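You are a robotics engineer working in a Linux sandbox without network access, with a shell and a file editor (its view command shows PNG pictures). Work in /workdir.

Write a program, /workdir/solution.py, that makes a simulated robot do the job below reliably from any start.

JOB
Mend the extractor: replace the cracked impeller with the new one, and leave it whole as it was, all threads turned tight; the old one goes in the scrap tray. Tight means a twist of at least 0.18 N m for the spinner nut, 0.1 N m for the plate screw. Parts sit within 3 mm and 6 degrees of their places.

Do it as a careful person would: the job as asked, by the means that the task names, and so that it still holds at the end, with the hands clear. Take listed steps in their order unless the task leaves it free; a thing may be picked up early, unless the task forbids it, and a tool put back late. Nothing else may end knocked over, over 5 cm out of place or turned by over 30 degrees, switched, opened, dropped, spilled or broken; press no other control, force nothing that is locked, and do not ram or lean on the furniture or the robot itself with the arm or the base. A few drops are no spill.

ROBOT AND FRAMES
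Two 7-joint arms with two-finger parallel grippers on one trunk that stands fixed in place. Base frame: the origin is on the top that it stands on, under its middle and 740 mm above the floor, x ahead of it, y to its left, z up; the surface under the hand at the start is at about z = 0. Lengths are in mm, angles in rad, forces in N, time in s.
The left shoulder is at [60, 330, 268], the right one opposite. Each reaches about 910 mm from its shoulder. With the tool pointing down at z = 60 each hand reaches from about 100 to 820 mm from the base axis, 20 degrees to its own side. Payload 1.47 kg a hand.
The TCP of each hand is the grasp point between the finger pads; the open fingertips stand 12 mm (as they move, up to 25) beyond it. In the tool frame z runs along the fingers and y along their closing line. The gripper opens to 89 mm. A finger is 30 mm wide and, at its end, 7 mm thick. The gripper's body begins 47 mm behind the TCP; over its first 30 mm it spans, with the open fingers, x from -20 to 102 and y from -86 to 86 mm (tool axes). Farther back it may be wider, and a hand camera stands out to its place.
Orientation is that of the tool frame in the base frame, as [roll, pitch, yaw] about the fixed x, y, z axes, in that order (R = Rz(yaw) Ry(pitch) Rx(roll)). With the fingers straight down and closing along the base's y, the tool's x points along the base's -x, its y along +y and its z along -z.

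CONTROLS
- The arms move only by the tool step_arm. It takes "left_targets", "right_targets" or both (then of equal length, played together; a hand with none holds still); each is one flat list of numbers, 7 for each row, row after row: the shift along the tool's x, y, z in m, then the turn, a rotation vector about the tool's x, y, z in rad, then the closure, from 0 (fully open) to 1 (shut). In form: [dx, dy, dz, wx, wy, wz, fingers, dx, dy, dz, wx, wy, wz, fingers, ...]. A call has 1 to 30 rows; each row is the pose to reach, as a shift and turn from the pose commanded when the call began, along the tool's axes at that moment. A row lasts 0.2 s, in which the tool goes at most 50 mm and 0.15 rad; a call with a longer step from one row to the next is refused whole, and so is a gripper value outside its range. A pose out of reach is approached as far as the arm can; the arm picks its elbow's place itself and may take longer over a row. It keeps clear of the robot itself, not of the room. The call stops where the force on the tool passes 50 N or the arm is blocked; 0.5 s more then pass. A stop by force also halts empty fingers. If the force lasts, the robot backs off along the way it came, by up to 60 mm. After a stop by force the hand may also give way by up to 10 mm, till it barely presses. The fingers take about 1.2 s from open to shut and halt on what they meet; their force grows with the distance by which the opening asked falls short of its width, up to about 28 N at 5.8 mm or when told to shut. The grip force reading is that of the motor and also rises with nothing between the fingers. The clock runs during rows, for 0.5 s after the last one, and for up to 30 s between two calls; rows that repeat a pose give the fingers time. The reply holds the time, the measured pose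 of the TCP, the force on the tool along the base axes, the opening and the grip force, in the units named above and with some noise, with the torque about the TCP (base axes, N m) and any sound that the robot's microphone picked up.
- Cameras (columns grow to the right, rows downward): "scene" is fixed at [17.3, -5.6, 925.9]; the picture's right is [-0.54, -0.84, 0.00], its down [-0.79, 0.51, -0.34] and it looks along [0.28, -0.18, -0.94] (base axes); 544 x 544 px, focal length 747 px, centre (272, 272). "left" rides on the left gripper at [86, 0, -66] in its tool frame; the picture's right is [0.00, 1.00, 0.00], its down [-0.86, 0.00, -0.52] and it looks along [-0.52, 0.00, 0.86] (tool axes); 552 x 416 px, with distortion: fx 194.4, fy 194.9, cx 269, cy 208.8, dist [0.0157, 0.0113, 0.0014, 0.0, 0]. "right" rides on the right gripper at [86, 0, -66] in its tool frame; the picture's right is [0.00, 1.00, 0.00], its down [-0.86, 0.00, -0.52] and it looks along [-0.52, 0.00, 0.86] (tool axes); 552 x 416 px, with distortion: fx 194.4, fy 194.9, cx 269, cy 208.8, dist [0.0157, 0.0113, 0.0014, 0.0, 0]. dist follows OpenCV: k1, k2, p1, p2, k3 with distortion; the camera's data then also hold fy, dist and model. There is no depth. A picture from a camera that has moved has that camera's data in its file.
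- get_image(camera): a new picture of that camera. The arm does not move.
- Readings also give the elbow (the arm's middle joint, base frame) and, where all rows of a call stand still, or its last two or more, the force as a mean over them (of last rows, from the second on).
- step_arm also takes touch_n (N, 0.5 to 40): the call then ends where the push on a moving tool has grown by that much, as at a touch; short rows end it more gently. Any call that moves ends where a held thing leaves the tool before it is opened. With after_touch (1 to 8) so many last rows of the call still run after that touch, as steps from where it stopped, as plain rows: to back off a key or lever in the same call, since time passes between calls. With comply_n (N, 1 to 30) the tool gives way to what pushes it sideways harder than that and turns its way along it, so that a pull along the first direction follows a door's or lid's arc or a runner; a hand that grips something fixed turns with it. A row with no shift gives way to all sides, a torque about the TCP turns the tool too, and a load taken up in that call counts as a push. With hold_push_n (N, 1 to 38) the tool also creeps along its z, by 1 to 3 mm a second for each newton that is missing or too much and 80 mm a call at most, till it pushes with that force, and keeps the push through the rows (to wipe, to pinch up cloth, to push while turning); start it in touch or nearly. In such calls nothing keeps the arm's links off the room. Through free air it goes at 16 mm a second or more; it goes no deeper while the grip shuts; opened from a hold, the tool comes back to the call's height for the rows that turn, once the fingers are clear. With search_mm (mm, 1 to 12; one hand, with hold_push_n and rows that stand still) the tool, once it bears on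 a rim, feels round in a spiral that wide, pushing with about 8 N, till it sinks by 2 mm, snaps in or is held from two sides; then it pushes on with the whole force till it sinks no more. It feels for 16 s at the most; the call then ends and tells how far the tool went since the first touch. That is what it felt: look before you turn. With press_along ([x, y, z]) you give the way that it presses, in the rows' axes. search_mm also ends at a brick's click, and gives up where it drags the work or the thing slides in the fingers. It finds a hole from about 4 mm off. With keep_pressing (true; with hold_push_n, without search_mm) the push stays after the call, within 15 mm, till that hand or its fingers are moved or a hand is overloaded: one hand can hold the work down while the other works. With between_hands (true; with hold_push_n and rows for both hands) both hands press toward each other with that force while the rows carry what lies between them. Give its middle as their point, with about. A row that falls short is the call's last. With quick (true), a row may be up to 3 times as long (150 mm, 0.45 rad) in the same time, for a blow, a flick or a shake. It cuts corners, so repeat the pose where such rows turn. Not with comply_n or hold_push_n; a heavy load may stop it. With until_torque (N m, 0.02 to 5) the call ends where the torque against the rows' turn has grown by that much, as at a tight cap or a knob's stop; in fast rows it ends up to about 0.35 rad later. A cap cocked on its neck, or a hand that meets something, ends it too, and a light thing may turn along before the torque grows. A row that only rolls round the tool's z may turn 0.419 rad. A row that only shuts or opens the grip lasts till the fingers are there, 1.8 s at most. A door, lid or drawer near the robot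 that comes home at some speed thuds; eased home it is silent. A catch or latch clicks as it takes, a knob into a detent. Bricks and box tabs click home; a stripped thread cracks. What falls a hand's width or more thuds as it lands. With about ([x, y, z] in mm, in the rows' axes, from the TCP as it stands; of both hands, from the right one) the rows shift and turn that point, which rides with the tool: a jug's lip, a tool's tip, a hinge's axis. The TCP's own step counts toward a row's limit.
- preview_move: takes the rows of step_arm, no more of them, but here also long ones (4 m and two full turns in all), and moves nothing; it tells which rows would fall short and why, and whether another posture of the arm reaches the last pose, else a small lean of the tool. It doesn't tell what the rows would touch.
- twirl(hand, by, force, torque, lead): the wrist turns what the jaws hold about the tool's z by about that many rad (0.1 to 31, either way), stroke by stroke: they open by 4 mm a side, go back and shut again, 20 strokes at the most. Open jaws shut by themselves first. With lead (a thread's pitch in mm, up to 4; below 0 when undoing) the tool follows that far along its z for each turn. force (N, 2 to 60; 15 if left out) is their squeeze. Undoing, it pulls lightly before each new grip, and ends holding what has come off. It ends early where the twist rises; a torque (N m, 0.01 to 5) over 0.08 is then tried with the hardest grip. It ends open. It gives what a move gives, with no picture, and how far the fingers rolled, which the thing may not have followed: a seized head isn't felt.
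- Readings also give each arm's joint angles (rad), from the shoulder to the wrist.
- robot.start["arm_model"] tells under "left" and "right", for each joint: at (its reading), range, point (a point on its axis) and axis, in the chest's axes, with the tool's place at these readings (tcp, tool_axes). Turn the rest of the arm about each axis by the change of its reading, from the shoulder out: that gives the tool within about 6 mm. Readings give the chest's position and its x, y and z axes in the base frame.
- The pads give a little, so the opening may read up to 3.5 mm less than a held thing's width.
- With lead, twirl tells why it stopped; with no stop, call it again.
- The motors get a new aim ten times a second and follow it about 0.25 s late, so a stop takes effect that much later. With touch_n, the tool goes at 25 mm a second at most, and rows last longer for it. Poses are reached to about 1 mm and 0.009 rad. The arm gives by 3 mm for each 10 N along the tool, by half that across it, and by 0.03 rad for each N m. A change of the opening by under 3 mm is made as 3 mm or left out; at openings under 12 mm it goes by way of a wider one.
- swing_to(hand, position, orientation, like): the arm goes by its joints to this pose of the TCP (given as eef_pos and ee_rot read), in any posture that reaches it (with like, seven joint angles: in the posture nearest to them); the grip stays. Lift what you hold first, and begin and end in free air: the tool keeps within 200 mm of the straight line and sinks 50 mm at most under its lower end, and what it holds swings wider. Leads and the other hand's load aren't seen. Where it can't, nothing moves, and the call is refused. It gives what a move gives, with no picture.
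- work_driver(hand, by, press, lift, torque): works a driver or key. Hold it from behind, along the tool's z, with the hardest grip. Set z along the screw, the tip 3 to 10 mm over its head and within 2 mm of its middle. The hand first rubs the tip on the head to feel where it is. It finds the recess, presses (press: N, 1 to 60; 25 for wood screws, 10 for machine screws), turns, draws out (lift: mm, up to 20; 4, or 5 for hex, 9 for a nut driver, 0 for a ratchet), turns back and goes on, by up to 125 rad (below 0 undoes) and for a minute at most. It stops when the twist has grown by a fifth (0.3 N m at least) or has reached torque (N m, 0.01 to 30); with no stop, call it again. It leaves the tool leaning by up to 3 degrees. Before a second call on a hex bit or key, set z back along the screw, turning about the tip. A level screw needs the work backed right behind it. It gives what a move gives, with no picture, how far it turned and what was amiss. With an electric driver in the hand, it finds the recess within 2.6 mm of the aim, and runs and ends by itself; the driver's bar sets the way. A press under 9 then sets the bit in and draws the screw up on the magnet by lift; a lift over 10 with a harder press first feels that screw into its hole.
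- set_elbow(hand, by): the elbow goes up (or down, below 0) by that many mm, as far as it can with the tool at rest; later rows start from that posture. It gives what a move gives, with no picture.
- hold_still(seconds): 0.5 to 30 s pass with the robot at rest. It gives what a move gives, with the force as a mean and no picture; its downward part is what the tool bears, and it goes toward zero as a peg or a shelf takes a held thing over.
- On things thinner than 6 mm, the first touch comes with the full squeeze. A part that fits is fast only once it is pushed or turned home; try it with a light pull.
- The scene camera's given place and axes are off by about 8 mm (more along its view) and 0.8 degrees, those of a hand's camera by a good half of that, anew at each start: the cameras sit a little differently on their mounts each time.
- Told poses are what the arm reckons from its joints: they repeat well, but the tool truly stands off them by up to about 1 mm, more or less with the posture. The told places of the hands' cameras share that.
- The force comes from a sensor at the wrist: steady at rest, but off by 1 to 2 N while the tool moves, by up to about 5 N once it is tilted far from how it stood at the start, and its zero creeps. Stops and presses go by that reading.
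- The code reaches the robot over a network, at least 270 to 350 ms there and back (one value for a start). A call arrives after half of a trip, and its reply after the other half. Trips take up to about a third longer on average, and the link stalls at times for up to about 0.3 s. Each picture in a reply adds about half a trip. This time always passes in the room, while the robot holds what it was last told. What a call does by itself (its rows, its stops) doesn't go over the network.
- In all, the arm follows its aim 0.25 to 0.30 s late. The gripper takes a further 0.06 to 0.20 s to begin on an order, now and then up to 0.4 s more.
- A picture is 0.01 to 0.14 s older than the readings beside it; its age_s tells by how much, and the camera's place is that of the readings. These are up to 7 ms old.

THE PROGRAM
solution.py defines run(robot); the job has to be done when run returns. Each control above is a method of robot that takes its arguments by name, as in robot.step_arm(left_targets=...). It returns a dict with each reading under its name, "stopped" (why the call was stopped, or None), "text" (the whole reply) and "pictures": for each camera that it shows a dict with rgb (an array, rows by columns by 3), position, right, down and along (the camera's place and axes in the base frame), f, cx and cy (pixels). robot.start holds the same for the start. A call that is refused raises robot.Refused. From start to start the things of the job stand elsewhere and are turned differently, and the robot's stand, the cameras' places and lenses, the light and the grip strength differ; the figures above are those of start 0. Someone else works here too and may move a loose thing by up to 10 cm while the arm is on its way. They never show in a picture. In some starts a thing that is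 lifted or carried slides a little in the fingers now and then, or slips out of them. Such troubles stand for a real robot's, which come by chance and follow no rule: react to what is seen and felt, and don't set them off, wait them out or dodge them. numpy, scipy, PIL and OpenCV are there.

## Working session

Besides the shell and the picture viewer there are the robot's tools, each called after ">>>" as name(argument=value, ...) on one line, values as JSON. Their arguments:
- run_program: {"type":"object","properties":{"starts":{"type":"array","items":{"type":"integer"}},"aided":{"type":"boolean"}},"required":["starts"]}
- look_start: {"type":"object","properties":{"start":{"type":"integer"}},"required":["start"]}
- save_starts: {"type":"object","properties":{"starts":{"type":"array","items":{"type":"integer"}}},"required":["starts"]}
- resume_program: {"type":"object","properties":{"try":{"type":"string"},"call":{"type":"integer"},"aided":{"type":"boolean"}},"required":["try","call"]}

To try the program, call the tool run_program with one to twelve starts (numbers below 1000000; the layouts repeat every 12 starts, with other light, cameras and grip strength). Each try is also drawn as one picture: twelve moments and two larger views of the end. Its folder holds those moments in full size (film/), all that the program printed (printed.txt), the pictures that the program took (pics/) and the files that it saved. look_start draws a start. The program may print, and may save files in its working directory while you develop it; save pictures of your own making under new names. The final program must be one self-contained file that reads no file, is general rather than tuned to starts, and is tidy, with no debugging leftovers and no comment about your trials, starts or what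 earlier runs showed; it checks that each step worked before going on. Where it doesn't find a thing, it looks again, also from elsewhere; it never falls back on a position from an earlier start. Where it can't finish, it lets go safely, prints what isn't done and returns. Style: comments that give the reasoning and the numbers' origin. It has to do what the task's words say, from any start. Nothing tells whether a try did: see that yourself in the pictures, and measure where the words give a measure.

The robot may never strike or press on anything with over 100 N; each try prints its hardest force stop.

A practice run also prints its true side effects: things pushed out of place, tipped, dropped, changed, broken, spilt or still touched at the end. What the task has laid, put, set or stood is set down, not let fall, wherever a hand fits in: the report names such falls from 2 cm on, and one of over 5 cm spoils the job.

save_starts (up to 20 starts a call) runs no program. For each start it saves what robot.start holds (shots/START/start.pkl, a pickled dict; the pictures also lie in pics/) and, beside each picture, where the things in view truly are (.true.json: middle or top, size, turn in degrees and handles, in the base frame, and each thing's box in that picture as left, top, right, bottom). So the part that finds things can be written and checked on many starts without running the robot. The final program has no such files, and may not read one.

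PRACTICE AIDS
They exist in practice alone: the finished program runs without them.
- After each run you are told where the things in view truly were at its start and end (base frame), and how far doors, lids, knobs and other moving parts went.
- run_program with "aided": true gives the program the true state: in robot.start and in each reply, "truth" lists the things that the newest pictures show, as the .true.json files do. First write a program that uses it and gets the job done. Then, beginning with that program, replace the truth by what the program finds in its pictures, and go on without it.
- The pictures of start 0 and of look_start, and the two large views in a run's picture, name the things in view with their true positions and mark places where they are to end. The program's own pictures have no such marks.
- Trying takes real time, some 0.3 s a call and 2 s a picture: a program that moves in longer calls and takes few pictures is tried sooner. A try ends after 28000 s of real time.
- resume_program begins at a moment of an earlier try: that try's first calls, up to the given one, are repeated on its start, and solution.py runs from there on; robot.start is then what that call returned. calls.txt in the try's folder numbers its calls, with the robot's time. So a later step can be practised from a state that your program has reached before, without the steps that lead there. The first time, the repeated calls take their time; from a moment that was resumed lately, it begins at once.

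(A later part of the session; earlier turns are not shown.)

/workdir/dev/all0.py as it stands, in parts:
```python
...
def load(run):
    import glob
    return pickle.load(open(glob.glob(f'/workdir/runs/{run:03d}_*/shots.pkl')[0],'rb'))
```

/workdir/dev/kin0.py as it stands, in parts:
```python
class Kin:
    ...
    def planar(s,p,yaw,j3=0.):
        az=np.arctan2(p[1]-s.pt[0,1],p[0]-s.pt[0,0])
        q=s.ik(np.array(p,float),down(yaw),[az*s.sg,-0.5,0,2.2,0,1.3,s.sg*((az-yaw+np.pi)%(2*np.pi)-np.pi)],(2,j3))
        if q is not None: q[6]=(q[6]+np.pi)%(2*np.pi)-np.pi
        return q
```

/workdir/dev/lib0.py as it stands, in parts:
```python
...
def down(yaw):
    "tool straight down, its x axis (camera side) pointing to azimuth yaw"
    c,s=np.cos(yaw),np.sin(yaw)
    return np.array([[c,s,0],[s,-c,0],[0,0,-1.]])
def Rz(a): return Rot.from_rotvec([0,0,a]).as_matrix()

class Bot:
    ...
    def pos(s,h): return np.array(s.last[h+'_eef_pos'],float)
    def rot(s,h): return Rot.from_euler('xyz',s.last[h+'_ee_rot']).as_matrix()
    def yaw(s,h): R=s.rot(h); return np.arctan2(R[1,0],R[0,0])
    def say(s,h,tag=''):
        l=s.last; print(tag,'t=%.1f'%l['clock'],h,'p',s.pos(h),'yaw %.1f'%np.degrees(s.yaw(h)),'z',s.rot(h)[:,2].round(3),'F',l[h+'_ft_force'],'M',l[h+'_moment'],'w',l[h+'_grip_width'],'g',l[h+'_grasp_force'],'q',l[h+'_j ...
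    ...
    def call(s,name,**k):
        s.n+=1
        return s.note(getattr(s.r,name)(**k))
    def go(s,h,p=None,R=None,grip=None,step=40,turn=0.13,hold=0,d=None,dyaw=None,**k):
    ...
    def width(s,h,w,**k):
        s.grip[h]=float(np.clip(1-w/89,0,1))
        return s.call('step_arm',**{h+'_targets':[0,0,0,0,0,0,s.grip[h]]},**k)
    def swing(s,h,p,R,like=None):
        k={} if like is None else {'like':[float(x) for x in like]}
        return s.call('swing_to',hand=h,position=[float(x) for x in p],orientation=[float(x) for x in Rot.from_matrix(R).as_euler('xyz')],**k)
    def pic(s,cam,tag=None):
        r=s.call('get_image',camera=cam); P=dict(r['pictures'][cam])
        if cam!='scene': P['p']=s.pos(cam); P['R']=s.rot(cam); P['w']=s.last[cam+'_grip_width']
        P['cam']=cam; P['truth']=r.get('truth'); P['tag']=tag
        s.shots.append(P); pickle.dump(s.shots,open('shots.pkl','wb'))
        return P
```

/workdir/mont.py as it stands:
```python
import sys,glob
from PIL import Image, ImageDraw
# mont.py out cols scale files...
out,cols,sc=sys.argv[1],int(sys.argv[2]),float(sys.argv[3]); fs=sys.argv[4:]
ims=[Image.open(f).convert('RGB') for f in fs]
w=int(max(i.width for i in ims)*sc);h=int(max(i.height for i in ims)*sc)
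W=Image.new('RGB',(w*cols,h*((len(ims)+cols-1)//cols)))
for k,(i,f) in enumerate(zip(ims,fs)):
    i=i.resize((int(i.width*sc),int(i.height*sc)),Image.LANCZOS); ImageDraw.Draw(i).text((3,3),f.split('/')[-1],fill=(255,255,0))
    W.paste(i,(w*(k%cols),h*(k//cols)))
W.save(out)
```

View /workdir/v1.png

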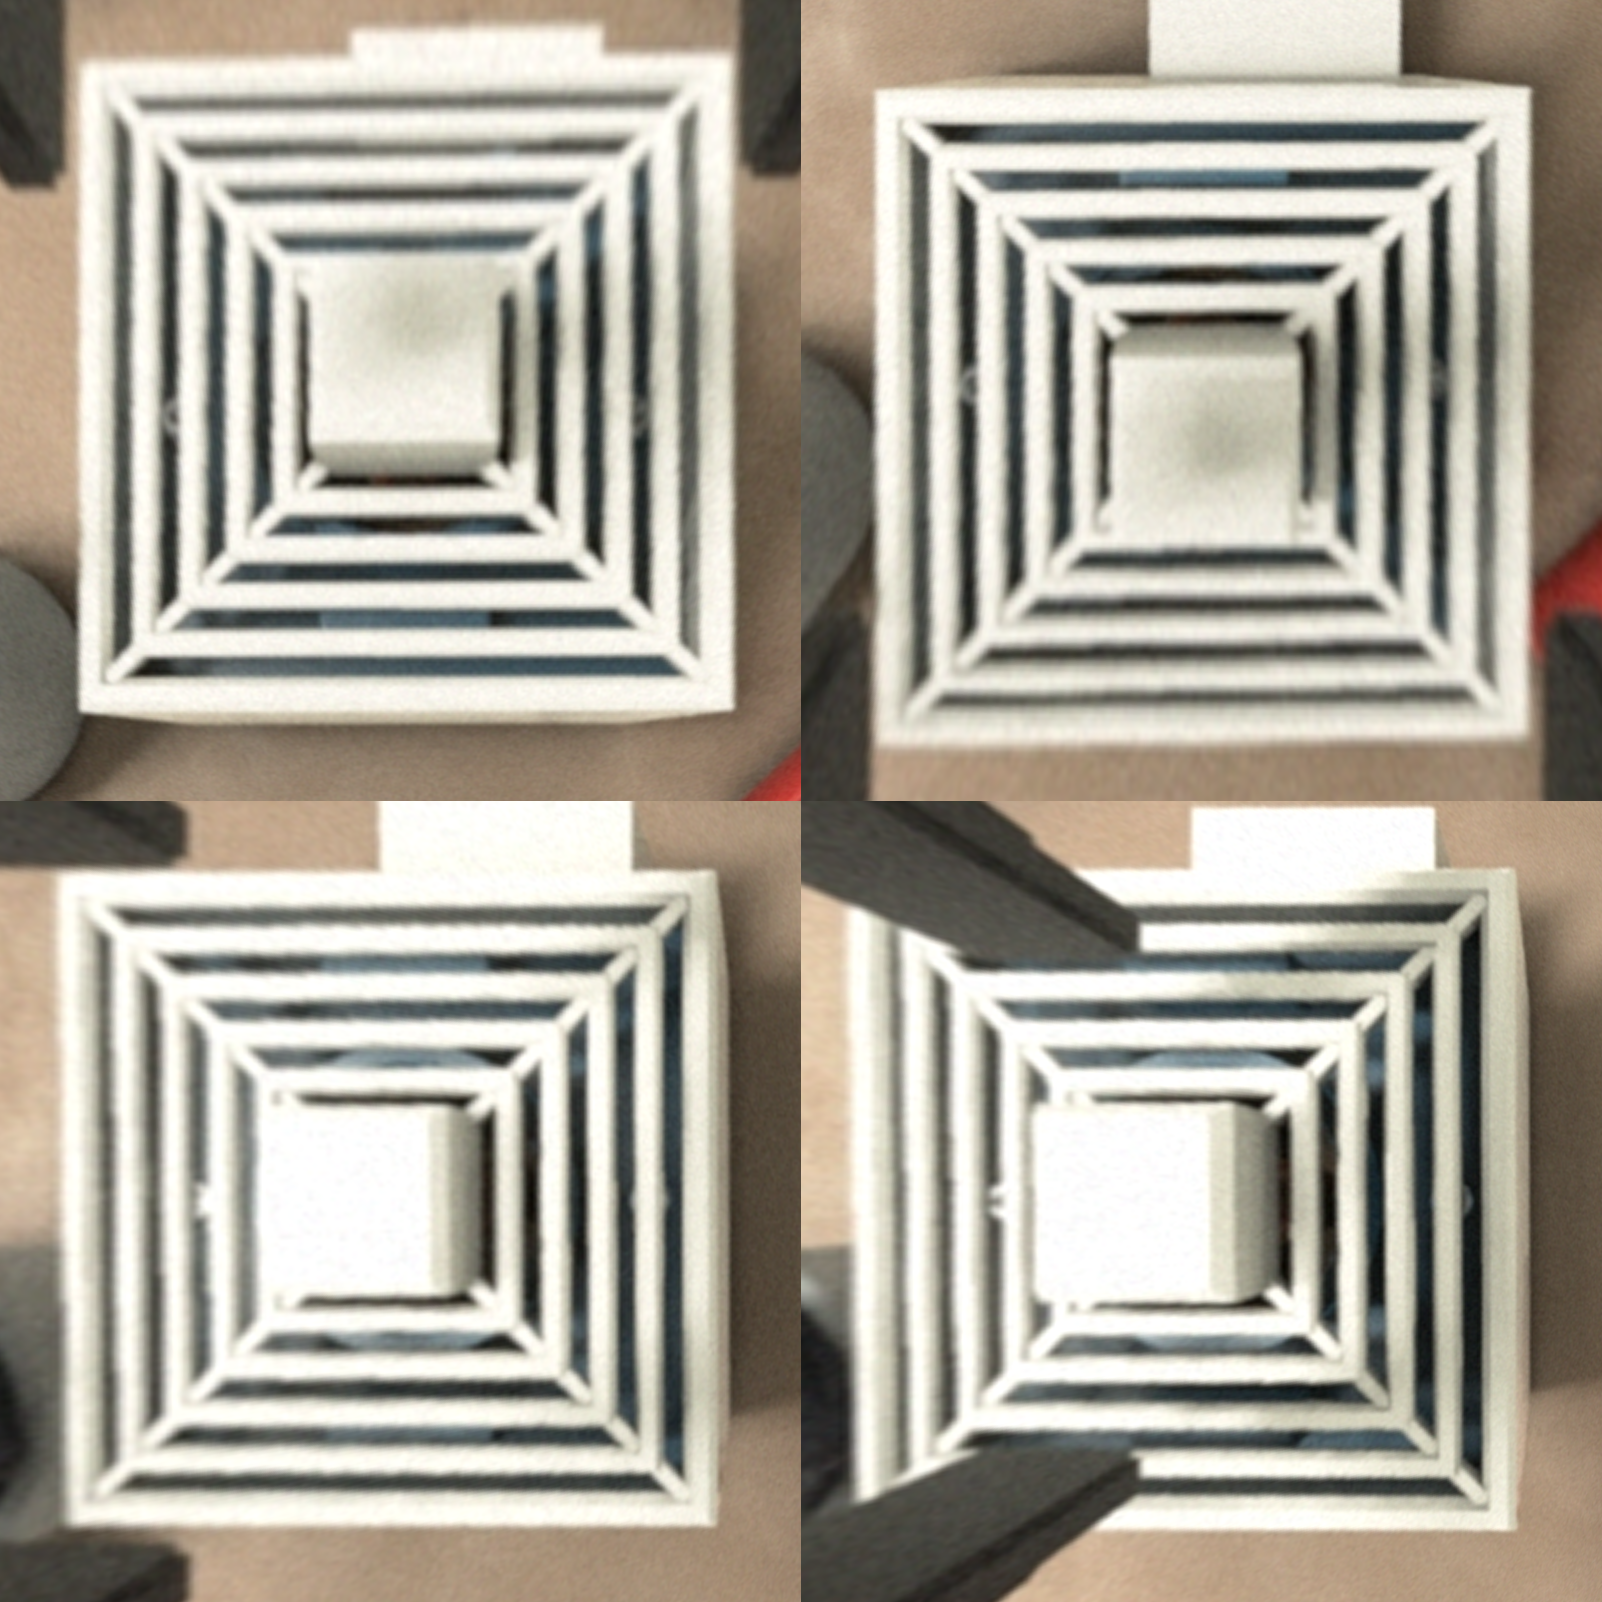

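```bash
cd /workdir; cat >> dev/kin0.py <<'E'
class B2(Bot):
    def __init__(s,robot):
        super().__init__(robot)
        st=robot.start if 'arm_model' in robot.start else None
        if st is None: st=pickle.load(open('/workdir/shots/0/start.pkl','rb'))
        s.K={h:Kin(st,h) for h in('left','right')}
    def sw(s,h,p,yaw,j3=0.):
        q=s.K[h].planar(p,yaw,j3)
        try: s.swing(h,p,down(yaw),q)
        except s.r.Refused as e: print('REFUSED',q,e); return False
        s.say(h,'swing'); return True
    def still(s,h,t=0.5,tag=''):
        s.call('hold_still',seconds=t); s.say(h,tag)
    def brief(s,h,tag=''):
        l=s.last; ex=[x for x in l['text'].split('\n') if not x.startswith(('left_','right_','clock','chest')) and 'joints allow' not in x]
        print(tag,'#%d t=%.1f'%(s.n,l['clock']),'p',s.pos(h),'yaw %.1f'%np.degrees(s.yaw(h)),'F',l[h+'_ft_force'],'M',l[h+'_moment'],'w',l[h+'_grip_width'],'g',l[h+'_grasp_force'],'|'.join(ex),flush=True)
    def tr(s,*names):
        for t in s.last.get('truth') or []:
            if 'centre' in t and any(n in t['name'] for n in names): print('      T',t['name'],t['centre'],t['yaw'],t['tilt'],t['foot_top_z'])
E
cat > dev/e3.py <<'E'
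def run(robot):
    b=B2(robot)
    h='left'
    c=np.array([175,-45,0.]); Y=np.radians(-36)
    b.sw(h,[300,120,200],Y)
    for w in (89,70,50,40,28,12,0):
        b.go(h,[300,120,40],down(Y)); b.width(h,w)
        b.go(h,[300,120,5],down(Y),step=1.5,touch_n=3); b.brief(h,'tip %d'%w); b.still(h)
    b.go(h,[300,120,150],down(Y)); b.width(h,56)
    b.go(h,c+[0,0,150],down(Y)); b.pic(h)
    b.go(h,c+[0,0,110],down(Y))
    b.go(h,c+[0,0,80],down(Y),step=1.5,touch_n=3); b.brief(h,'on louvres'); b.still(h)
    b.go(h,d=[0,0,4]); b.width(h,0); b.brief(h,'grip'); b.pic(h)
    for i in range(14):
        b.go(h,d=[0,0,2],hold=2); b.brief(h,'pull')
    b.pic(h); b.tr('fan','plate')
E
cat dev/lib0.py dev/kin0.py dev/e3.py > solution.py
```

```text
(no output)
```

>>> run_program(starts=[6], aided=true)

```text
start 6: the program ran to its end; ended at 92 s after 54 calls; force stops 0; side effects: xf grille is still touched; picture: runs/007_start6/film.png
truly, at the start (base frame, mm): fan housing middle [185.0, -31.0, 31.0], turned -36.0 degrees; new impeller middle [210.0, 236.0, 17.0], turned -102.0 degrees; inlet plate middle [175.0, -45.0, 59.0], turned -36.0 degrees; plate screw middle [225.0, -81.0, 51.0], turned -36.0 degrees; fan grille middle [175.0, -45.0, 73.0], turned -36.0 degrees; cracked impeller middle [175.0, -45.0, 29.0], turned -36.0 degrees; scrap tray top [270.0, -271.0, 4.0], turned -83.0 degrees; cross screwdriver middle [198.0, -421.0, 114.0], turned -98.0 degrees; fan leaflet middle [495.0, -136.0, 133.0], turned -89.0 degrees; scrap tray middle [270.0, -271.0, 15.0], turned -83.0 degrees; screwdriver stand middle [170.0, -449.0, 43.0], turned -93.0 degrees
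truly, at the end (base frame, mm): fan housing middle [185.0, -32.0, 56.0], turned -36.0 degrees; new impeller middle [210.0, 236.0, 17.0], turned -102.0 degrees; inlet plate middle [175.0, -46.0, 84.0], turned -36.0 degrees; spinner nut middle [175.0, -46.0, 77.0], turned -36.0 degrees; plate screw middle [225.0, -82.0, 76.0], turned -36.0 degrees; fan grille middle [175.0, -46.0, 98.0], turned -36.0 degrees; cracked impeller middle [175.0, -46.0, 54.0], turned -36.0 degrees; scrap tray top [270.0, -271.0, 4.0], turned -83.0 degrees; scrap tray middle [270.0, -271.0, 15.0], turned -83.0 degrees; cross screwdriver middle [198.0, -421.0, 114.0], turned -98.0 degrees; fan leaflet middle [495.0, -136.0, 133.0], turned -89.0 degrees; screwdriver stand middle [170.0, -449.0, 43.0], turned -93.0 degrees
 24.5] yaw -36.0 z [ 0.01 -0.01 -1.  ] F [-0.1, 0.4, 0.4] M [-0.03, 0.03, -0.01] w 0.0 g 22.8 q [0.648, -0.024, 0.073, 2.796, 0.002, 0.363, 0.091] stop None
on louvres #35 t=66.4 p [175.3 -45.   97.1] yaw -35.9 F [-0.1, 0.4, 0.5] M [-0.02, 0.03, 0.0] w 55.5 g 0.2 stopped in row 11 (left hand): the force on the tool changed by as much as was asked; the commanded pose now lies on the row's line, as far along as the tool got
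 t=67.7 left p [175.4 -45.1  97.1] yaw -35.9 z [ 0.  0. -1.] F [0.0, 0.5, 0.3] M [-0.03, 0.02, 0.0] w 55.5 g 0.7 q [0.815, -0.042, 0.459, 2.503, 0.03, 0.675, 0.623] stop None
grip #38 t=71.6 p [174.6 -45.4 100.4] yaw -36.0 F [0.2, 0.2, 0.2] M [-0.06, 0.05, -0.11] w 42.0 g 27.2 
pull #40 t=73.4 p [174.4 -45.  100.4] yaw -36.0 F [-0.1, 0.3, -5.1] M [-0.13, -0.02, 0.0] w 42.0 g 27.4 
pull #41 t=74.8 p [174.1 -45.3 100.5] yaw -35.9 F [-0.2, 0.6, -11.8] M [-0.13, 0.05, -0.01] w 42.0 g 27.1 
pull #42 t=76.2 p [173.8 -45.7 102.7] yaw -35.9 F [0.0, 0.4, -12.1] M [-0.09, 0.06, -0.01] w 42.0 g 27.5 
pull #43 t=77.6 p [173.9 -45.3 105.3] yaw -35.9 F [0.0, 0.3, -12.0] M [-0.08, 0.05, -0.01] w 42.0 g 26.9 
pull #44 t=79.0 p [174.5 -44.8 107. ] yaw -35.9 F [0.0, 0.5, -12.0] M [-0.11, 0.05, -0.01] w 42.0 g 27.1 
pull #45 t=80.5 p [174.4 -44.7 109.3] yaw -35.9 F [0.2, 0.1, -12.0] M [-0.05, 0.08, -0.01] w 42.0 g 27.0 
pull #46 t=81.8 p [173.8 -45.5 111.3] yaw -35.9 F [0.1, 0.3, -11.9] M [-0.09, 0.06, -0.01] w 42.0 g 27.1 
pull #47 t=83.3 p [174.8 -45.1 113. ] yaw -35.9 F [0.2, 0.7, -12.0] M [-0.15, 0.08, -0.01] w 42.0 g 27.7 
pull #48 t=84.7 p [174.  -45.5 115. ] yaw -35.9 F [0.0, 0.4, -12.1] M [-0.09, 0.05, -0.01] w 42.0 g 27.5 
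pull #49 t=86.1 p [173.8 -44.9 117.5] yaw -35.9 F [0.1, 0.2, -12.1] M [-0.07, 0.06, -0.01] w 42.0 g 27.1 
pull #50 t=87.5 p [174.6 -44.9 119. ] yaw -35.9 F [0.0, 0.5, -12.1] M [-0.11, 0.04, -0.02] w 42.0 g 27.2 
pull #51 t=88.9 p [174.2 -44.7 121.3] yaw -35.9 F [0.1, 0.4, -12.0] M [-0.09, 0.07, -0.01] w 42.0 g 27.2 
pull #52 t=90.3 p [173.8 -45.  122.8] yaw -35.9 F [0.1, 0.3, -12.0] M [-0.08, 0.07, -0.01] w 42.0 g 26.9 
pull #53 t=91.7 p [174.6 -45.1 125.2] yaw -35.9 F [0.2, 0.4, -12.0] M [-0.1, 0.09, -0.01] w 42.0 g 26.9 
      T fan housing [185.0, -32.0, 56.0] -36.0 0 [24.0, 87.0]
      T inlet plate [175.0, -46.0, 84.0] -36.0 0 [76.0, 91.0]
      T plate screw [225.0, -82.0, 76.0] -36.0 0 [67.0, 85.0]
      T fan grille [175.0, -46.0, 98.0] -36.0 0 [82.0, 114.0]
      T fan leaflet [495.0, -136.0, 133.0] -89.0 0 [0.0, 265.0]
```

```bash
cd /workdir; cut -c1-220 $(ls -d runs/* | tail -1)/printed.txt | head -24
```

```text
swing t=3.7 left p [300.3 120.  199.6] yaw -36.0 z [ 0.  0. -1.] F [0.2, 0.1, 0.0] M [0.0, 0.02, 0.0] w 88.8 g 0.1 q [0.695, -0.492, 0.023, 2.588, 0.01, 1.044, 0.08] stop None
tip 89 #4 t=11.2 p [299.9 119.5  12.3] yaw -36.1 F [0.4, 0.4, 0.7] M [-0.02, 0.06, -0.01] w 88.8 g 0.2 stopped in row 21 (left hand): the force on the tool changed by as much as was asked; the commanded pose now lies on 
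 t=12.5 left p [299.9 119.4  12.3] yaw -36.1 z [ 0.  0. -1.] F [0.3, 0.4, 0.5] M [-0.04, 0.05, -0.01] w 88.8 g 0.2 q [0.67, 0.03, 0.049, 2.791, -0.007, 0.321, 0.096] stop None
tip 70 #8 t=19.1 p [300.6 120.2  18.8] yaw -36.2 F [0.2, 0.2, 0.8] M [-0.01, 0.04, -0.01] w 70.0 g 0.0 stopped in row 17 (left hand): the force on the tool changed by as much as was asked; the commanded pose now lies on 
 t=20.4 left p [300.6 120.2  18.8] yaw -36.1 z [ 0.  0. -1.] F [0.2, 0.3, 0.8] M [-0.01, 0.01, -0.01] w 70.0 g 0.0 q [0.663, 0.002, 0.054, 2.791, -0.002, 0.349, 0.089] stop None
tip 50 #12 t=26.5 p [300.2 119.5  22.8] yaw -36.1 F [-0.2, 0.5, 0.5] M [-0.05, 0.0, -0.01] w 50.0 g 0.1 stopped in row 14 (left hand): the force on the tool changed by as much as was asked; the commanded pose now lies on
 t=27.8 left p [300.2 119.4  22.8] yaw -36.1 z [ 0.  0. -1.] F [-0.1, 0.5, 0.6] M [-0.05, 0.01, -0.01] w 50.0 g 0.0 q [0.661, -0.014, 0.059, 2.791, 0.0, 0.365, 0.089] stop None
tip 40 #16 t=33.3 p [299.8 120.5  24.3] yaw -36.1 F [0.2, 0.1, 0.3] M [-0.02, 0.03, -0.01] w 40.0 g 0.1 stopped in row 13 (left hand): the force on the tool changed by as much as was asked; the commanded pose now lies on
 t=34.6 left p [299.8 120.4  24.4] yaw -36.1 z [ 0. -0. -1.] F [0.2, 0.2, 0.0] M [-0.04, 0.04, -0.01] w 40.0 g 0.2 q [0.656, -0.023, 0.063, 2.793, 0.002, 0.37, 0.087] stop None
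tip 28 #20 t=40.2 p [300.2 119.7  25.1] yaw -36.1 F [0.1, 0.5, -0.1] M [-0.07, 0.02, 0.0] w 28.0 g 0.0 stopped in row 12 (left hand): the force on the tool changed by as much as was asked; the commanded pose now lies on 
 t=41.5 left p [300.3 119.6  25.2] yaw -36.1 z [-0.  0. -1.] F [0.2, 0.4, 0.0] M [-0.05, 0.03, 0.0] w 28.0 g 0.0 q [0.654, -0.023, 0.066, 2.786, 0.01, 0.382, 0.082] stop None
tip 12 #24 t=47.3 p [300.7 120.2  25.1] yaw -36.0 F [0.4, 0.3, 0.2] M [-0.06, 0.03, 0.0] w 12.0 g 0.0 stopped in row 13 (left hand): the force on the tool changed by as much as was asked; the commanded pose now lies on t
 t=48.6 left p [300.7 120.2  25.1] yaw -36.0 z [-0. -0. -1.] F [0.3, 0.2, 0.3] M [-0.05, 0.02, 0.0] w 12.0 g 0.0 q [0.651, -0.024, 0.068, 2.789, 0.01, 0.377, 0.08] stop None
tip 0 #28 t=54.4 p [299.9 119.6  24.5] yaw -36.0 F [-0.2, 0.4, 0.5] M [-0.04, 0.01, -0.01] w 0.0 g 22.7 stopped in row 13 (left hand): the force on the tool changed by as much as was asked; the commanded pose now lies on
 t=55.7 left p [299.9 119.6  24.5] yaw -36.0 z [ 0.01 -0.01 -1.  ] F [-0.1, 0.4, 0.4] M [-0.03, 0.03, -0.01] w 0.0 g 22.8 q [0.648, -0.024, 0.073, 2.796, 0.002, 0.363, 0.091] stop None
on louvres #35 t=66.4 p [175.3 -45.   97.1] yaw -35.9 F [-0.1, 0.4, 0.5] M [-0.02, 0.03, 0.0] w 55.5 g 0.2 stopped in row 11 (left hand): the force on the tool changed by as much as was asked; the commanded pose now lies
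 t=67.7 left p [175.4 -45.1  97.1] yaw -35.9 z [ 0.  0. -1.] F [0.0, 0.5, 0.3] M [-0.03, 0.02, 0.0] w 55.5 g 0.7 q [0.815, -0.042, 0.459, 2.503, 0.03, 0.675, 0.623] stop None
grip #38 t=71.6 p [174.6 -45.4 100.4] yaw -36.0 F [0.2, 0.2, 0.2] M [-0.06, 0.05, -0.11] w 42.0 g 27.2 
pull #40 t=73.4 p [174.4 -45.  100.4] yaw -36.0 F [-0.1, 0.3, -5.1] M [-0.13, -0.02, 0.0] w 42.0 g 27.4 
pull #41 t=74.8 p [174.1 -45.3 100.5] yaw -35.9 F [-0.2, 0.6, -11.8] M [-0.13, 0.05, -0.01] w 42.0 g 27.1 
pull #42 t=76.2 p [173.8 -45.7 102.7] yaw -35.9 F [0.0, 0.4, -12.1] M [-0.09, 0.06, -0.01] w 42.0 g 27.5 
pull #43 t=77.6 p [173.9 -45.3 105.3] yaw -35.9 F [0.0, 0.3, -12.0] M [-0.08, 0.05, -0.01] w 42.0 g 26.9 
pull #44 t=79.0 p [174.5 -44.8 107. ] yaw -35.9 F [0.0, 0.5, -12.0] M [-0.11, 0.05, -0.01] w 42.0 g 27.1 
pull #45 t=80.5 p [174.4 -44.7 109.3] yaw -35.9 F [0.2, 0.1, -12.0] M [-0.05, 0.08, -0.01] w 42.0 g 27.0 
```

```bash
cd /workdir; cat >> dev/kin0.py <<'E'
def ext(w): return 25.25-(52-np.sqrt(52**2-((w-20)/2)**2))
def lean(yaw,a,toward=None):
    "tool down with camera toward yaw; wrist leaned by a toward azimuth toward"
    t=yaw if toward is None else toward
    return Rot.from_rotvec(a*np.array([-np.sin(t),np.cos(t),0])).as_matrix()@down(yaw)
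E
cat > dev/e4.py <<'E'
def run(robot):
    b=B2(robot)
    c=np.array([175,-45,0.]); Y=np.radians(-36); F=lambda x,y,z: c+Rz(Y)@[x,y,z]
    L,R='left','right'
    b.sw(L,F(22,160,200),Y+np.pi/2-0.6)
    b.go(L,F(22,150,110),lean(Y+np.pi/2,0.4)); b.say(L); b.pic(L)
    b.sw(R,F(0,-120,250),Y-np.pi/2+2.2)
    b.go(R,F(0,-120,250),down(Y-0.7)); b.say(R)
    b.go(R,F(0,-120,140),down(Y-np.pi/2)); b.say(R); b.pic(R)
    b.go(R,F(0,0,160),down(Y-np.pi/2)); b.width(R,56)
    RL=lean(Y+np.pi/2,0.4)
    b.go(L,F(22,106,45)-RL[:,2]*50,RL); b.say(L); b.pic(L)
    b.go(L,F(22,106,45),RL,step=5,touch_n=5); b.brief(L); b.pic(L)
    b.width(L,0); b.brief(L,'spout grip')
    b.go(R,F(0,0,101),down(Y-np.pi/2),step=5,touch_n=5); b.brief(R); b.width(R,0); b.brief(R,'boss grip')
    b.pic('scene')
    for i in range(14):
        b.go(R,d=[0,0,2],hold=2); b.brief(R,'pull'); b.brief(L,'      hold'); 
        if i%4==3: b.pic(L); b.tr('fan h','fan g')
    b.pic(R); b.tr('fan','plate')
E
cat dev/lib0.py dev/kin0.py dev/e4.py > solution.py; cat > p.sh <<'E'
cut -c1-${2:-230} $(ls -d /workdir/runs/* | tail -1)/printed.txt | head -${1:-1000}
E
chmod +x p.sh
```

```text
(no output)
```

>>> run_program(starts=[6], aided=true)

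```text
start 6: the program ran to its end; ended at 54 s after 35 calls; force stops 0; side effects: xf housing is still touched; xf grille is still touched; picture: runs/008_start6/film.png
truly, at the start (base frame, mm): fan housing middle [185.0, -31.0, 31.0], turned -36.0 degrees; new impeller middle [210.0, 236.0, 17.0], turned -102.0 degrees; inlet plate middle [175.0, -45.0, 59.0], turned -36.0 degrees; plate screw middle [225.0, -81.0, 51.0], turned -36.0 degrees; fan grille middle [175.0, -45.0, 73.0], turned -36.0 degrees; cracked impeller middle [175.0, -45.0, 29.0], turned -36.0 degrees; scrap tray top [270.0, -271.0, 4.0], turned -83.0 degrees; cross screwdriver middle [198.0, -421.0, 114.0], turned -98.0 degrees; fan leaflet middle [495.0, -136.0, 133.0], turned -89.0 degrees; scrap tray middle [270.0, -271.0, 15.0], turned -83.0 degrees; screwdriver stand middle [170.0, -449.0, 43.0], turned -93.0 degrees
truly, at the end (base frame, mm): fan housing middle [187.0, -33.0, 31.0], turned -36.0 degrees; new impeller middle [210.0, 236.0, 17.0], turned -102.0 degrees; inlet plate middle [177.0, -47.0, 59.0], turned -36.0 degrees; spinner nut middle [177.0, -47.0, 52.0], turned -36.0 degrees; plate screw middle [127.0, -11.0, 51.0], turned -36.0 degrees; plate screw middle [226.0, -83.0, 51.0], turned -36.0 degrees; fan grille middle [175.0, -45.0, 101.0], turned -36.0 degrees; cracked impeller middle [177.0, -47.0, 29.0], turned -36.0 degrees; scrap tray middle [270.0, -271.0, 15.0], turned -83.0 degrees; fan leaflet middle [495.0, -136.0, 133.0], turned -89.0 degrees; cross screwdriver middle [198.0, -421.0, 114.0], turned -98.0 degrees; screwdriver stand middle [170.0, -449.0, 43.0], turned -93.0 degrees
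.01, -0.02] w 42.0 g 27.8 heard: pop
      hold #24 t=41.4 p [255.7  27.4  45.9] yaw 53.8 F [-0.3, 0.9, -0.7] M [-0.15, 0.05, -0.25] w 70.0 g 26.8 heard: pop
pull #25 t=42.8 p [174.5 -45.  115.5] yaw -126.0 F [0.1, -0.1, -0.7] M [0.01, 0.01, -0.01] w 42.0 g 26.9 
      hold #25 t=42.8 p [255.6  27.4  45.9] yaw 53.9 F [0.0, 0.0, -0.5] M [-0.24, -0.04, -0.12] w 70.0 g 27.3 
pull #26 t=44.2 p [174.5 -45.  116.9] yaw -126.0 F [0.2, -0.1, -0.7] M [0.02, 0.01, -0.01] w 42.0 g 27.3 
      hold #26 t=44.2 p [255.8  27.6  45.9] yaw 54.0 F [0.5, 0.4, -0.6] M [-0.06, 0.0, -0.05] w 70.0 g 26.6 
      T fan housing [187.0, -33.0, 31.0] -36.0 0 [0.0, 62.0]
      T fan grille [175.0, -45.0, 89.0] -36.0 0 [73.0, 104.0]
pull #28 t=46.0 p [174.4 -44.6 119.6] yaw -126.0 F [0.1, -0.3, -0.8] M [0.04, 0.0, -0.01] w 42.0 g 27.7 
      hold #28 t=46.0 p [255.6  27.5  45.9] yaw 54.0 F [0.5, 0.3, -0.7] M [0.14, -0.17, 0.11] w 70.0 g 27.0 
pull #29 t=47.4 p [174.2 -44.9 121.2] yaw -126.0 F [0.2, -0.2, -0.8] M [0.03, 0.02, -0.01] w 42.0 g 27.5 
      hold #29 t=47.4 p [255.7  27.4  45.9] yaw 53.9 F [0.5, 1.8, -0.2] M [-0.22, 0.54, -0.42] w 70.0 g 27.0 
pull #30 t=48.8 p [174.2 -45.  123. ] yaw -126.0 F [0.2, -0.1, -0.7] M [0.02, 0.02, -0.01] w 42.0 g 27.4 
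      hold #30 t=48.8 p [255.6  27.5  45.9] yaw 53.9 F [0.3, 1.0, -0.5] M [0.16, 0.01, -0.02] w 70.0 g 27.3 
pull #31 t=50.2 p [174.1 -44.7 125.5] yaw -126.0 F [0.1, 0.0, -0.7] M [0.0, 0.01, 0.0] w 42.0 g 27.6 
      hold #31 t=50.2 p [255.6  27.4  45.9] yaw 53.9 F [-0.5, 0.8, -0.7] M [-0.15, -0.18, 0.09] w 70.0 g 27.4 
      T fan housing [187.0, -33.0, 31.0] -36.0 0 [0.0, 62.0]
      T fan grille [175.0, -45.0, 97.0] -36.0 0 [82.0, 113.0]
pull #33 t=52.1 p [174.1 -45.  127.3] yaw -126.0 F [0.0, 0.1, -0.8] M [-0.01, -0.01, -0.02] w 42.0 g 27.8 
      hold #33 t=52.1 p [255.6  27.4  45.9] yaw 54.0 F [0.3, 1.0, -0.6] M [-0.54, 0.32, -0.29] w 70.0 g 27.2 
pull #34 t=53.5 p [174.2 -45.  129. ] yaw -126.0 F [0.1, 0.1, -0.6] M [-0.02, 0.01, -0.01] w 42.0 g 27.7 
      hold #34 t=53.5 p [255.6  27.4  45.9] yaw 54.0 F [0.0, 2.5, 0.2] M [-0.03, 0.23, -0.26] w 70.0 g 27.0 
      T fan housing [187.0, -33.0, 31.0] -36.0 0 [0.0, 62.0]
      T inlet plate [177.0, -47.0, 59.0] -36.0 0 [52.0, 67.0]
      T plate screw [127.0, -11.0, 51.0] -36.0 0 [42.0, 60.0]
      T plate screw [226.0, -83.0, 51.0] -36.0 0 [42.0, 60.0]
      T fan grille [175.0, -45.0, 101.0] -36.0 0 [85.0, 116.0]
      T fan leaflet [495.0, -136.0, 133.0] -89.0 0 [0.0, 265.0]
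```

```bash
cd /workdir; ./p.sh 22; d=$(ls -d runs/* | tail -1); python3 mont.py v1.png 3 1 $(ls $d/pics/*.png | tail -n +4)
```

```text
swing t=4.9 left p [286.8  71.7 199.7] yaw 19.6 z [-0.    0.01 -1.  ] F [0.2, -0.1, 0.1] M [0.02, 0.02, -0.01] w 88.8 g 0.1 q [0.808, -0.394, 0.04, 2.512, 0.017, 1.03, 1.178] stop None
 t=6.9 left p [281.8  62.2 109.8] yaw 54.3 z [-0.23 -0.32 -0.92] F [0.3, 0.3, -0.7] M [-0.07, 0.07, 0.01] w 88.8 g 0.1 q [0.806, -0.211, -0.115, 2.672, 0.583, 0.735, 1.194] stop None
swing t=10.8 right p [ 104.8 -142.5  250.1] yaw 0.1 z [-0.  0. -1.] F [0.0, -0.2, 0.1] M [0.04, 0.01, 0.0] w 88.8 g 0.0 q [1.281, -1.072, 0.035, 2.744, 0.035, 1.47, 1.293] stop None
 t=13.9 right p [ 104.  -141.8  249.8] yaw -76.2 z [ 0. -0. -1.] F [-0.1, 0.0, 0.3] M [0.0, -0.01, 0.01] w 88.8 g 0.0 q [0.85, -1.134, 0.321, 2.73, 0.288, 1.529, 2.307] stop None
 t=16.5 right p [ 104.6 -141.9  139.8] yaw -125.9 z [ 0.  0. -1.] F [-0.4, -0.3, 0.3] M [0.05, -0.05, -0.01] w 88.8 g 0.0 q [0.668, -1.258, 0.693, 3.002, 0.67, 1.365, 2.955] stop None
 t=21.2 left p [265.8  45.   90.2] yaw 53.7 z [-0.23 -0.32 -0.92] F [-0.1, 0.8, -0.9] M [-0.14, 0.03, 0.01] w 88.8 g 0.1 q [0.857, -0.154, -0.075, 2.686, 0.661, 0.654, 1.178] stop None
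 #12 t=24.4 p [255.3  26.9  46.1] yaw 54.3 F [0.2, 0.7, -0.6] M [-0.11, 0.05, 0.02] w 88.8 g 0.1 
spout grip #14 t=27.0 p [255.2  27.5  46.1] yaw 54.2 F [-1.8, 1.3, 0.1] M [-0.1, -0.01, 0.05] w 70.5 g 27.6 
 #15 t=30.2 p [174.8 -44.9 101.9] yaw -125.9 F [0.0, -0.2, 0.3] M [0.03, 0.0, 0.0] w 56.0 g 0.1 
boss grip #16 t=32.1 p [175.  -45.9 101.6] yaw -126.5 F [2.5, -1.3, 0.0] M [0.2, 0.01, -0.25] w 42.0 g 27.8 
pull #18 t=33.9 p [174.8 -46.  101.6] yaw -126.4 F [2.6, -2.0, -1.4] M [0.18, -0.02, -0.32] w 42.0 g 27.9 
      hold #18 t=33.9 p [254.7  28.   46.1] yaw 53.7 F [-2.2, 2.1, -0.6] M [-0.4, -0.68, 0.11] w 70.0 g 27.4 
pull #19 t=35.3 p [174.6 -46.8 101.7] yaw -126.4 F [3.6, -0.4, -7.2] M [0.21, 0.09, -0.19] w 42.0 g 27.9 
      hold #19 t=35.3 p [254.5  26.9  46. ] yaw 53.7 F [-2.8, 0.8, -0.7] M [-0.19, -0.25, -0.06] w 70.0 g 27.0 
pull #20 t=36.7 p [174.4 -47.2 102.2] yaw -126.4 F [4.4, 0.1, -10.5] M [0.13, -0.02, -0.11] w 42.0 g 27.4 
      hold #20 t=36.7 p [254.2  26.4  46.4] yaw 53.7 F [-3.9, 0.2, -0.1] M [-0.29, -0.01, -0.19] w 70.0 g 27.5 
pull #21 t=38.1 p [174.1 -47.6 103.5] yaw -126.4 F [5.4, 0.5, -12.5] M [-0.03, -0.08, -0.18] w 42.0 g 27.3 
      hold #21 t=38.1 p [253.8  26.1  47. ] yaw 53.7 F [-5.3, -0.2, 2.2] M [-0.24, 0.06, -0.19] w 70.0 g 26.2 
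      T fan housing [185.0, -34.0, 33.0] -37.0 0 [1.0, 64.0]
      T fan grille [175.0, -47.0, 75.0] -37.0 0 [59.0, 91.0]
pull #23 t=40.0 p [174.5 -47.7 104.5] yaw -126.5 F [5.9, 0.6, -15.6] M [-0.15, 0.01, -0.23] w 42.0 g 27.3 
      hold #23 t=40.0 p [254.   25.8  48.2] yaw 53.6 F [-5.4, 0.0, 3.5] M [-0.26, 0.13, -0.15] w 70.0 g 27.1 
```

View /workdir/v1.png

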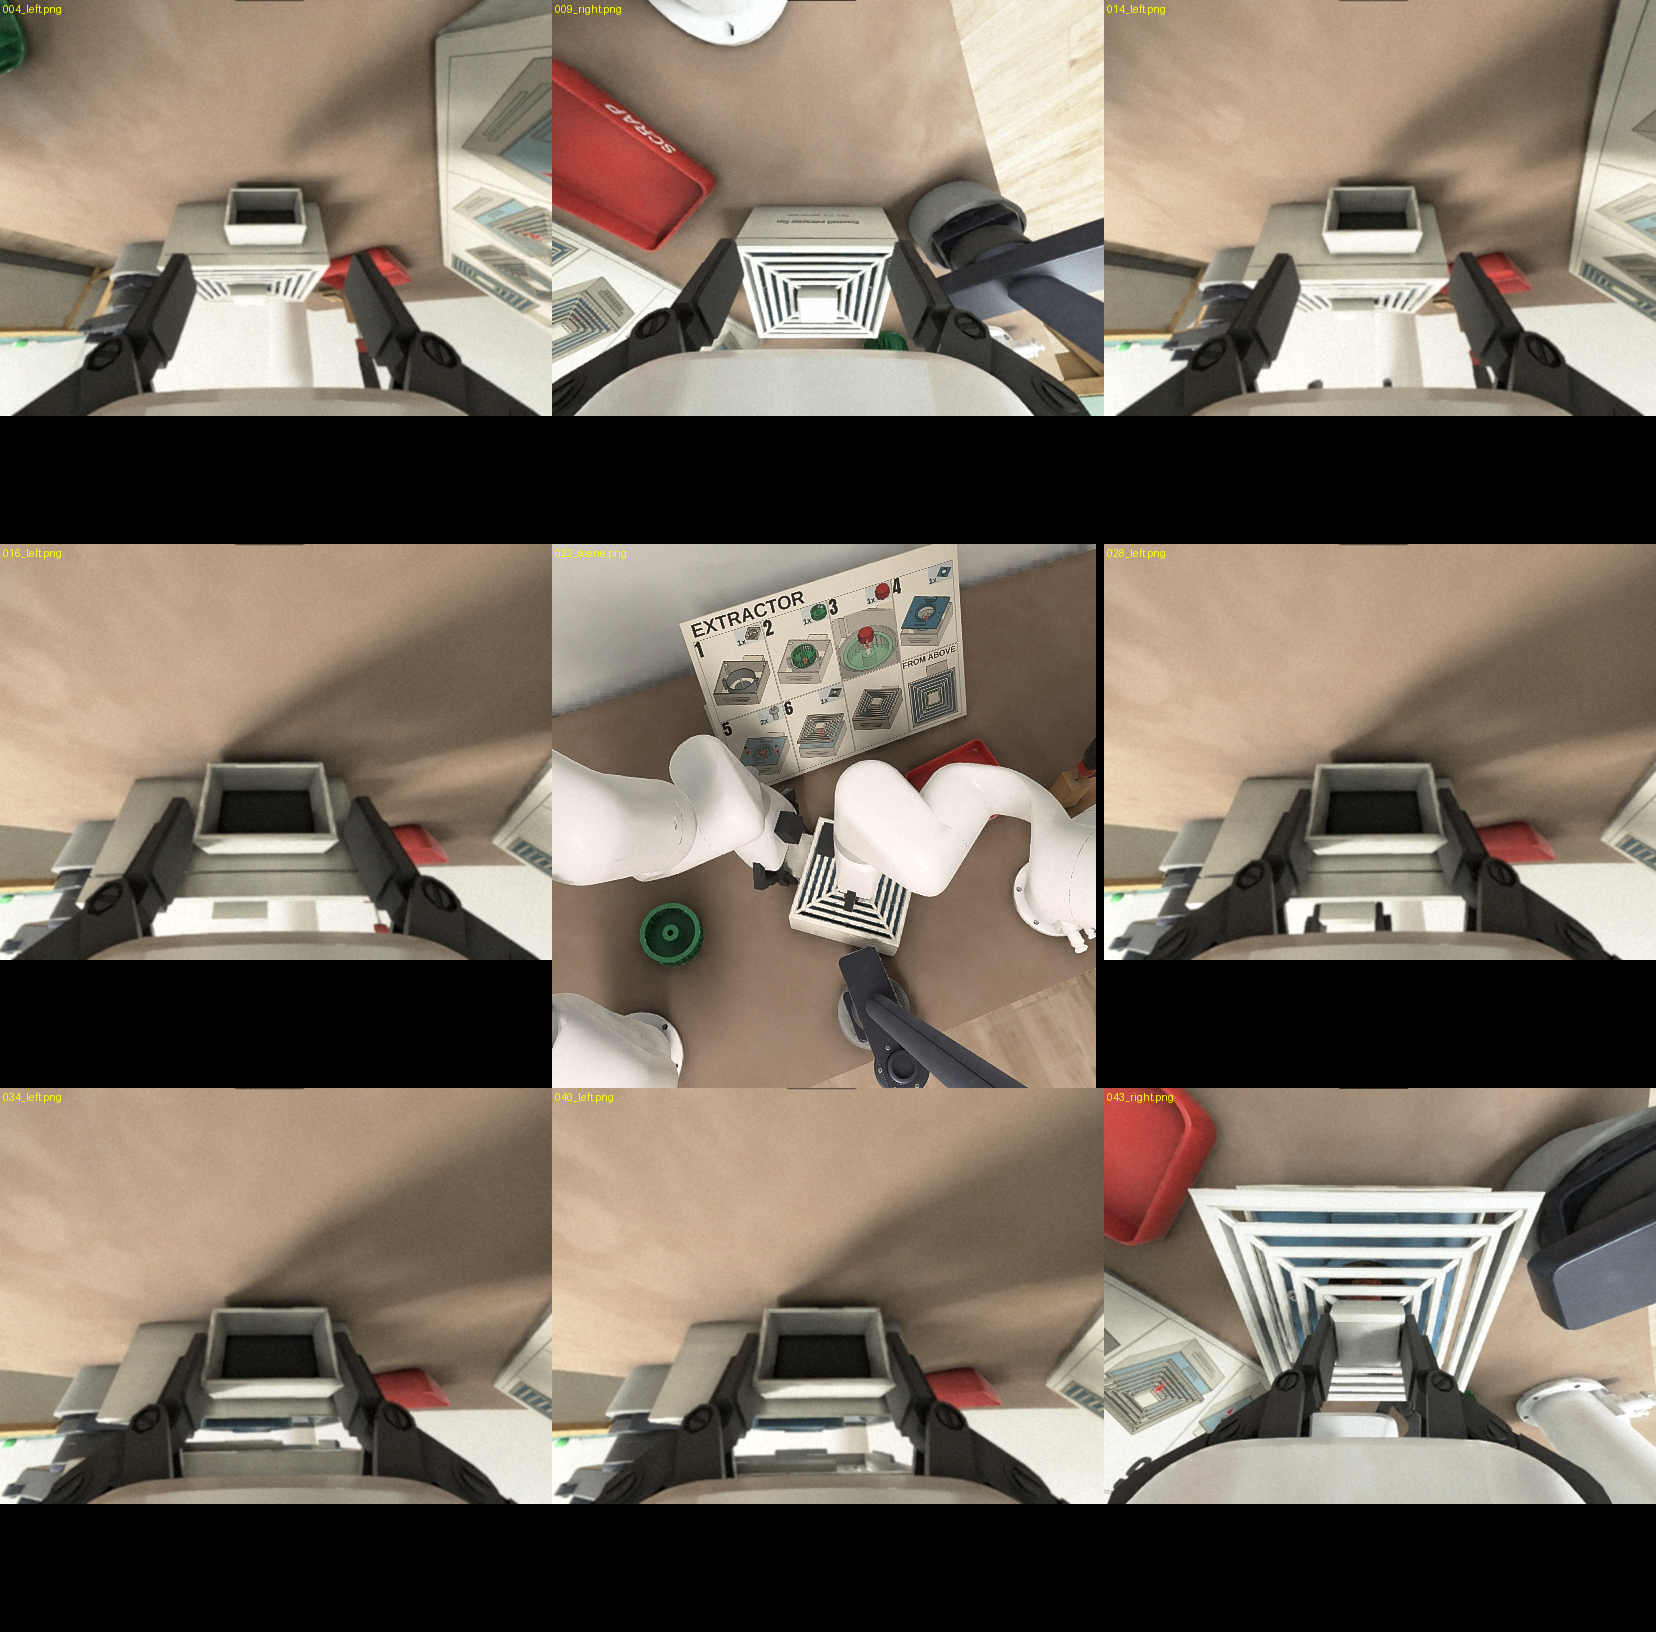

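```bash
cd /workdir; cat > dev/e5.py <<'E'
def run(robot):
    b=B2(robot); print(list(robot.start.keys()))
    c=np.array([177,-47,0.]); Y=np.radians(-36); F=lambda x,y,z: c+Rz(Y)@[x,y,z]
    L,R='left','right'
    b.grip[R]=1.
    b.width(L,89); b.go(L,d=-b.rot(L)[:,2]*60); b.go(L,d=[0,0,100]); b.sw(L,[330,450,300],0.4)
    b.go(R,d=[0,0,40]); b.go(R,[380,200,170],down(np.radians(-90))); b.say(R)
    b.go(R,[380,200,55],down(np.radians(-90)))
    b.go(R,[380,200,30],down(np.radians(-90)),step=1.5,touch_n=3); b.brief(R,'grille down'); b.width(R,60); b.go(R,d=[0,0,60]); b.pic(R); b.tr('grille')
    b.width(R,89)
    b.go(R,[300,100,200],down(Y)); b.go(R,F(0,0,140),down(Y))
    for a in (-90,0,90,180):
        b.go(R,F(0,0,130),down(Y+np.radians(a))); b.say(R); b.pic(R)
    b.go(R,F(0,0,130),down(Y+np.radians(90)))
    b.go(R,F(61,0,90),down(Y+np.radians(90))); b.say(R); b.pic(R); b.tr('plate','housing')
    b.go(R,F(0,0,300),down(Y+np.radians(90)))
    d=np.array([199,-417,0.]); az=np.arctan2(d[1]+330,d[0]-60)
    b.sw(R,d+[0,0,320],az); 
    yd=np.radians(-3)
    b.go(R,d+[0,0,250],down(yd)); b.pic(R); b.tr('driver')
    print([t for t in b.last['truth'] if 'driver' in t['name']])
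    b.go(R,d+[60,0,250],down(yd)); b.pic(R)
    b.go(R,d+[60,0,200],lean(yd,0.5)); b.pic(R)
    b.go(R,d+[60,0,250],down(yd)); b.go(R,d+[0,0,250],down(yd)); b.say(R)
E
cat dev/lib0.py dev/kin0.py dev/e5.py > solution.py
```

```text
(no output)
```

>>> resume_program(try="008_start6", call=35, aided=true)

```text
start 6: the program ran to its end; ended at 112 s after 35 calls; force stops 0; side effects: none; picture: runs/009_start6/film.png
truly, at the start (base frame, mm): fan housing middle [185.0, -31.0, 31.0], turned -36.0 degrees; new impeller middle [210.0, 236.0, 17.0], turned -102.0 degrees; inlet plate middle [175.0, -45.0, 59.0], turned -36.0 degrees; plate screw middle [225.0, -81.0, 51.0], turned -36.0 degrees; fan grille middle [175.0, -45.0, 73.0], turned -36.0 degrees; cracked impeller middle [175.0, -45.0, 29.0], turned -36.0 degrees; scrap tray top [270.0, -271.0, 4.0], turned -83.0 degrees; cross screwdriver middle [198.0, -421.0, 114.0], turned -98.0 degrees; fan leaflet middle [495.0, -136.0, 133.0], turned -89.0 degrees; scrap tray middle [270.0, -271.0, 15.0], turned -83.0 degrees; screwdriver stand middle [170.0, -449.0, 43.0], turned -93.0 degrees
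truly, at the end (base frame, mm): fan housing middle [187.0, -33.0, 31.0], turned -36.0 degrees; new impeller middle [210.0, 236.0, 17.0], turned -102.0 degrees; inlet plate middle [177.0, -47.0, 59.0], turned -36.0 degrees; spinner nut middle [177.0, -47.0, 52.0], turned -36.0 degrees; plate screw middle [127.0, -11.0, 51.0], turned -36.0 degrees; plate screw middle [226.0, -83.0, 51.0], turned -36.0 degrees; fan grille middle [380.0, 201.0, 16.0], turned 0.0 degrees; cracked impeller middle [177.0, -47.0, 29.0], turned -36.0 degrees; scrap tray top [270.0, -271.0, 4.0], turned -83.0 degrees; cross screwdriver middle [198.0, -421.0, 114.0], turned -98.0 degrees; screwdriver stand middle [170.0, -449.0, 43.0], turned -93.0 degrees; scrap tray middle [270.0, -271.0, 15.0], turned -83.0 degrees; fan leaflet middle [495.0, -136.0, 133.0], turned -89.0 degrees
.2 200.2 169.3] yaw -90.1 z [-0.01  0.   -1.  ] F [-0.1, 0.3, -1.2] M [-0.04, -0.02, -0.02] w 42.0 g 27.1 q [-1.489, -0.766, 2.22, 1.408, 0.621, 1.274, 2.255] stop None
grille down #8 t=68.5 p [379.8 200.   43. ] yaw -90.0 F [0.1, 0.0, 1.3] M [0.07, -0.03, -0.03] w 42.0 g 28.0 stopped in row 11 (right hand): the force on the tool changed by as much as was asked; the commanded pose now lies on the row's line, as far along as the tool got
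      T fan grille [380.0, 201.0, 16.0] 0.0 0 [0.0, 32.0]
 t=80.7 right p [178.4 -47.1 132. ] yaw -106.3 z [-0.01 -0.01 -1.  ] F [0.2, 0.0, 0.0] M [0.0, 0.03, 0.0] w 88.8 g 0.0 q [-1.892, 0.414, 3.06, 2.737, -0.037, 0.827, 3.056] stop None
 t=84.0 right p [177.5 -46.9 129.9] yaw -35.7 z [ 0.01 -0.   -1.  ] F [0.2, 0.1, -0.1] M [-0.01, 0.03, 0.0] w 88.8 g 0.1 q [-1.407, 0.487, 2.569, 2.74, -0.351, 0.852, 2.077] stop None
 t=87.8 right p [176.9 -47.  130.6] yaw 53.6 z [-0.  0. -1.] F [0.1, 0.2, -0.2] M [-0.02, 0.02, -0.01] w 88.8 g 0.1 q [-1.126, 0.616, 2.286, 2.723, -0.571, 0.934, 0.689] stop None
 t=91.6 right p [176.6 -47.5 129.1] yaw 144.0 z [ 0. -0. -1.] F [0.1, -0.1, 0.1] M [0.02, 0.01, 0.0] w 88.8 g 0.1 q [-0.857, 0.857, 2.056, 2.69, -0.84, 1.122, -0.672] stop None
 t=96.8 right p [226.9 -82.9  89.9] yaw 54.4 z [-0.01 -0.   -1.  ] F [-0.1, 0.1, 0.1] M [-0.02, -0.02, 0.0] w 88.8 g 0.0 q [-1.222, 0.579, 2.11, 2.782, -0.693, 0.819, 0.539] stop None
      T fan housing [187.0, -33.0, 31.0] -36.0 0 [0.0, 62.0]
      T inlet plate [177.0, -47.0, 59.0] -36.0 0 [52.0, 67.0]
      T plate screw [127.0, -11.0, 51.0] -36.0 0 [42.0, 60.0]
      T plate screw [226.0, -83.0, 51.0] -36.0 0 [42.0, 60.0]
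swing t=103.2 right p [ 198.9 -416.7  319.7] yaw -31.9 z [ 0.  0. -1.] F [-0.1, 0.1, -0.1] M [-0.02, -0.02, -0.02] w 88.8 g 0.0 q [-0.564, -1.121, 0.0, 2.553, 0.003, 1.709, -0.007] stop None
      T cross screwdriver [198.0, -421.0, 114.0] -98.0 87 [12.0, 217.0]
      T screwdriver stand [170.0, -449.0, 43.0] -93.0 0 [0.0, 85.0]
[{'name': 'cross screwdriver', 'centre': [198.0, -421.0, 114.0], 'size': [204.0, 34.0, 31.0], 'yaw': -98.0, 'tilt': 87, 'foot_top_z': [12.0, 217.0], 'handles': [[199.0, -417.0, 171.0]]}, {'name': 'screwdriver stand', 'centre': [170.0, -449.0, 43.0], 'size': [110.0, 95.0, 85.0], 'yaw': -93.0, 'tilt': 0, 'foot_top_z': [0.0, 85.0]}]
 t=111.7 right p [ 199.4 -417.7  249.3] yaw -3.2 z [ 0. -0. -1.] F [0.2, -0.2, 0.1] M [0.02, 0.03, 0.0] w 88.8 g 0.1 q [-0.386, -1.216, -0.103, 2.786, -0.099, 1.567, -0.367] stop None
```

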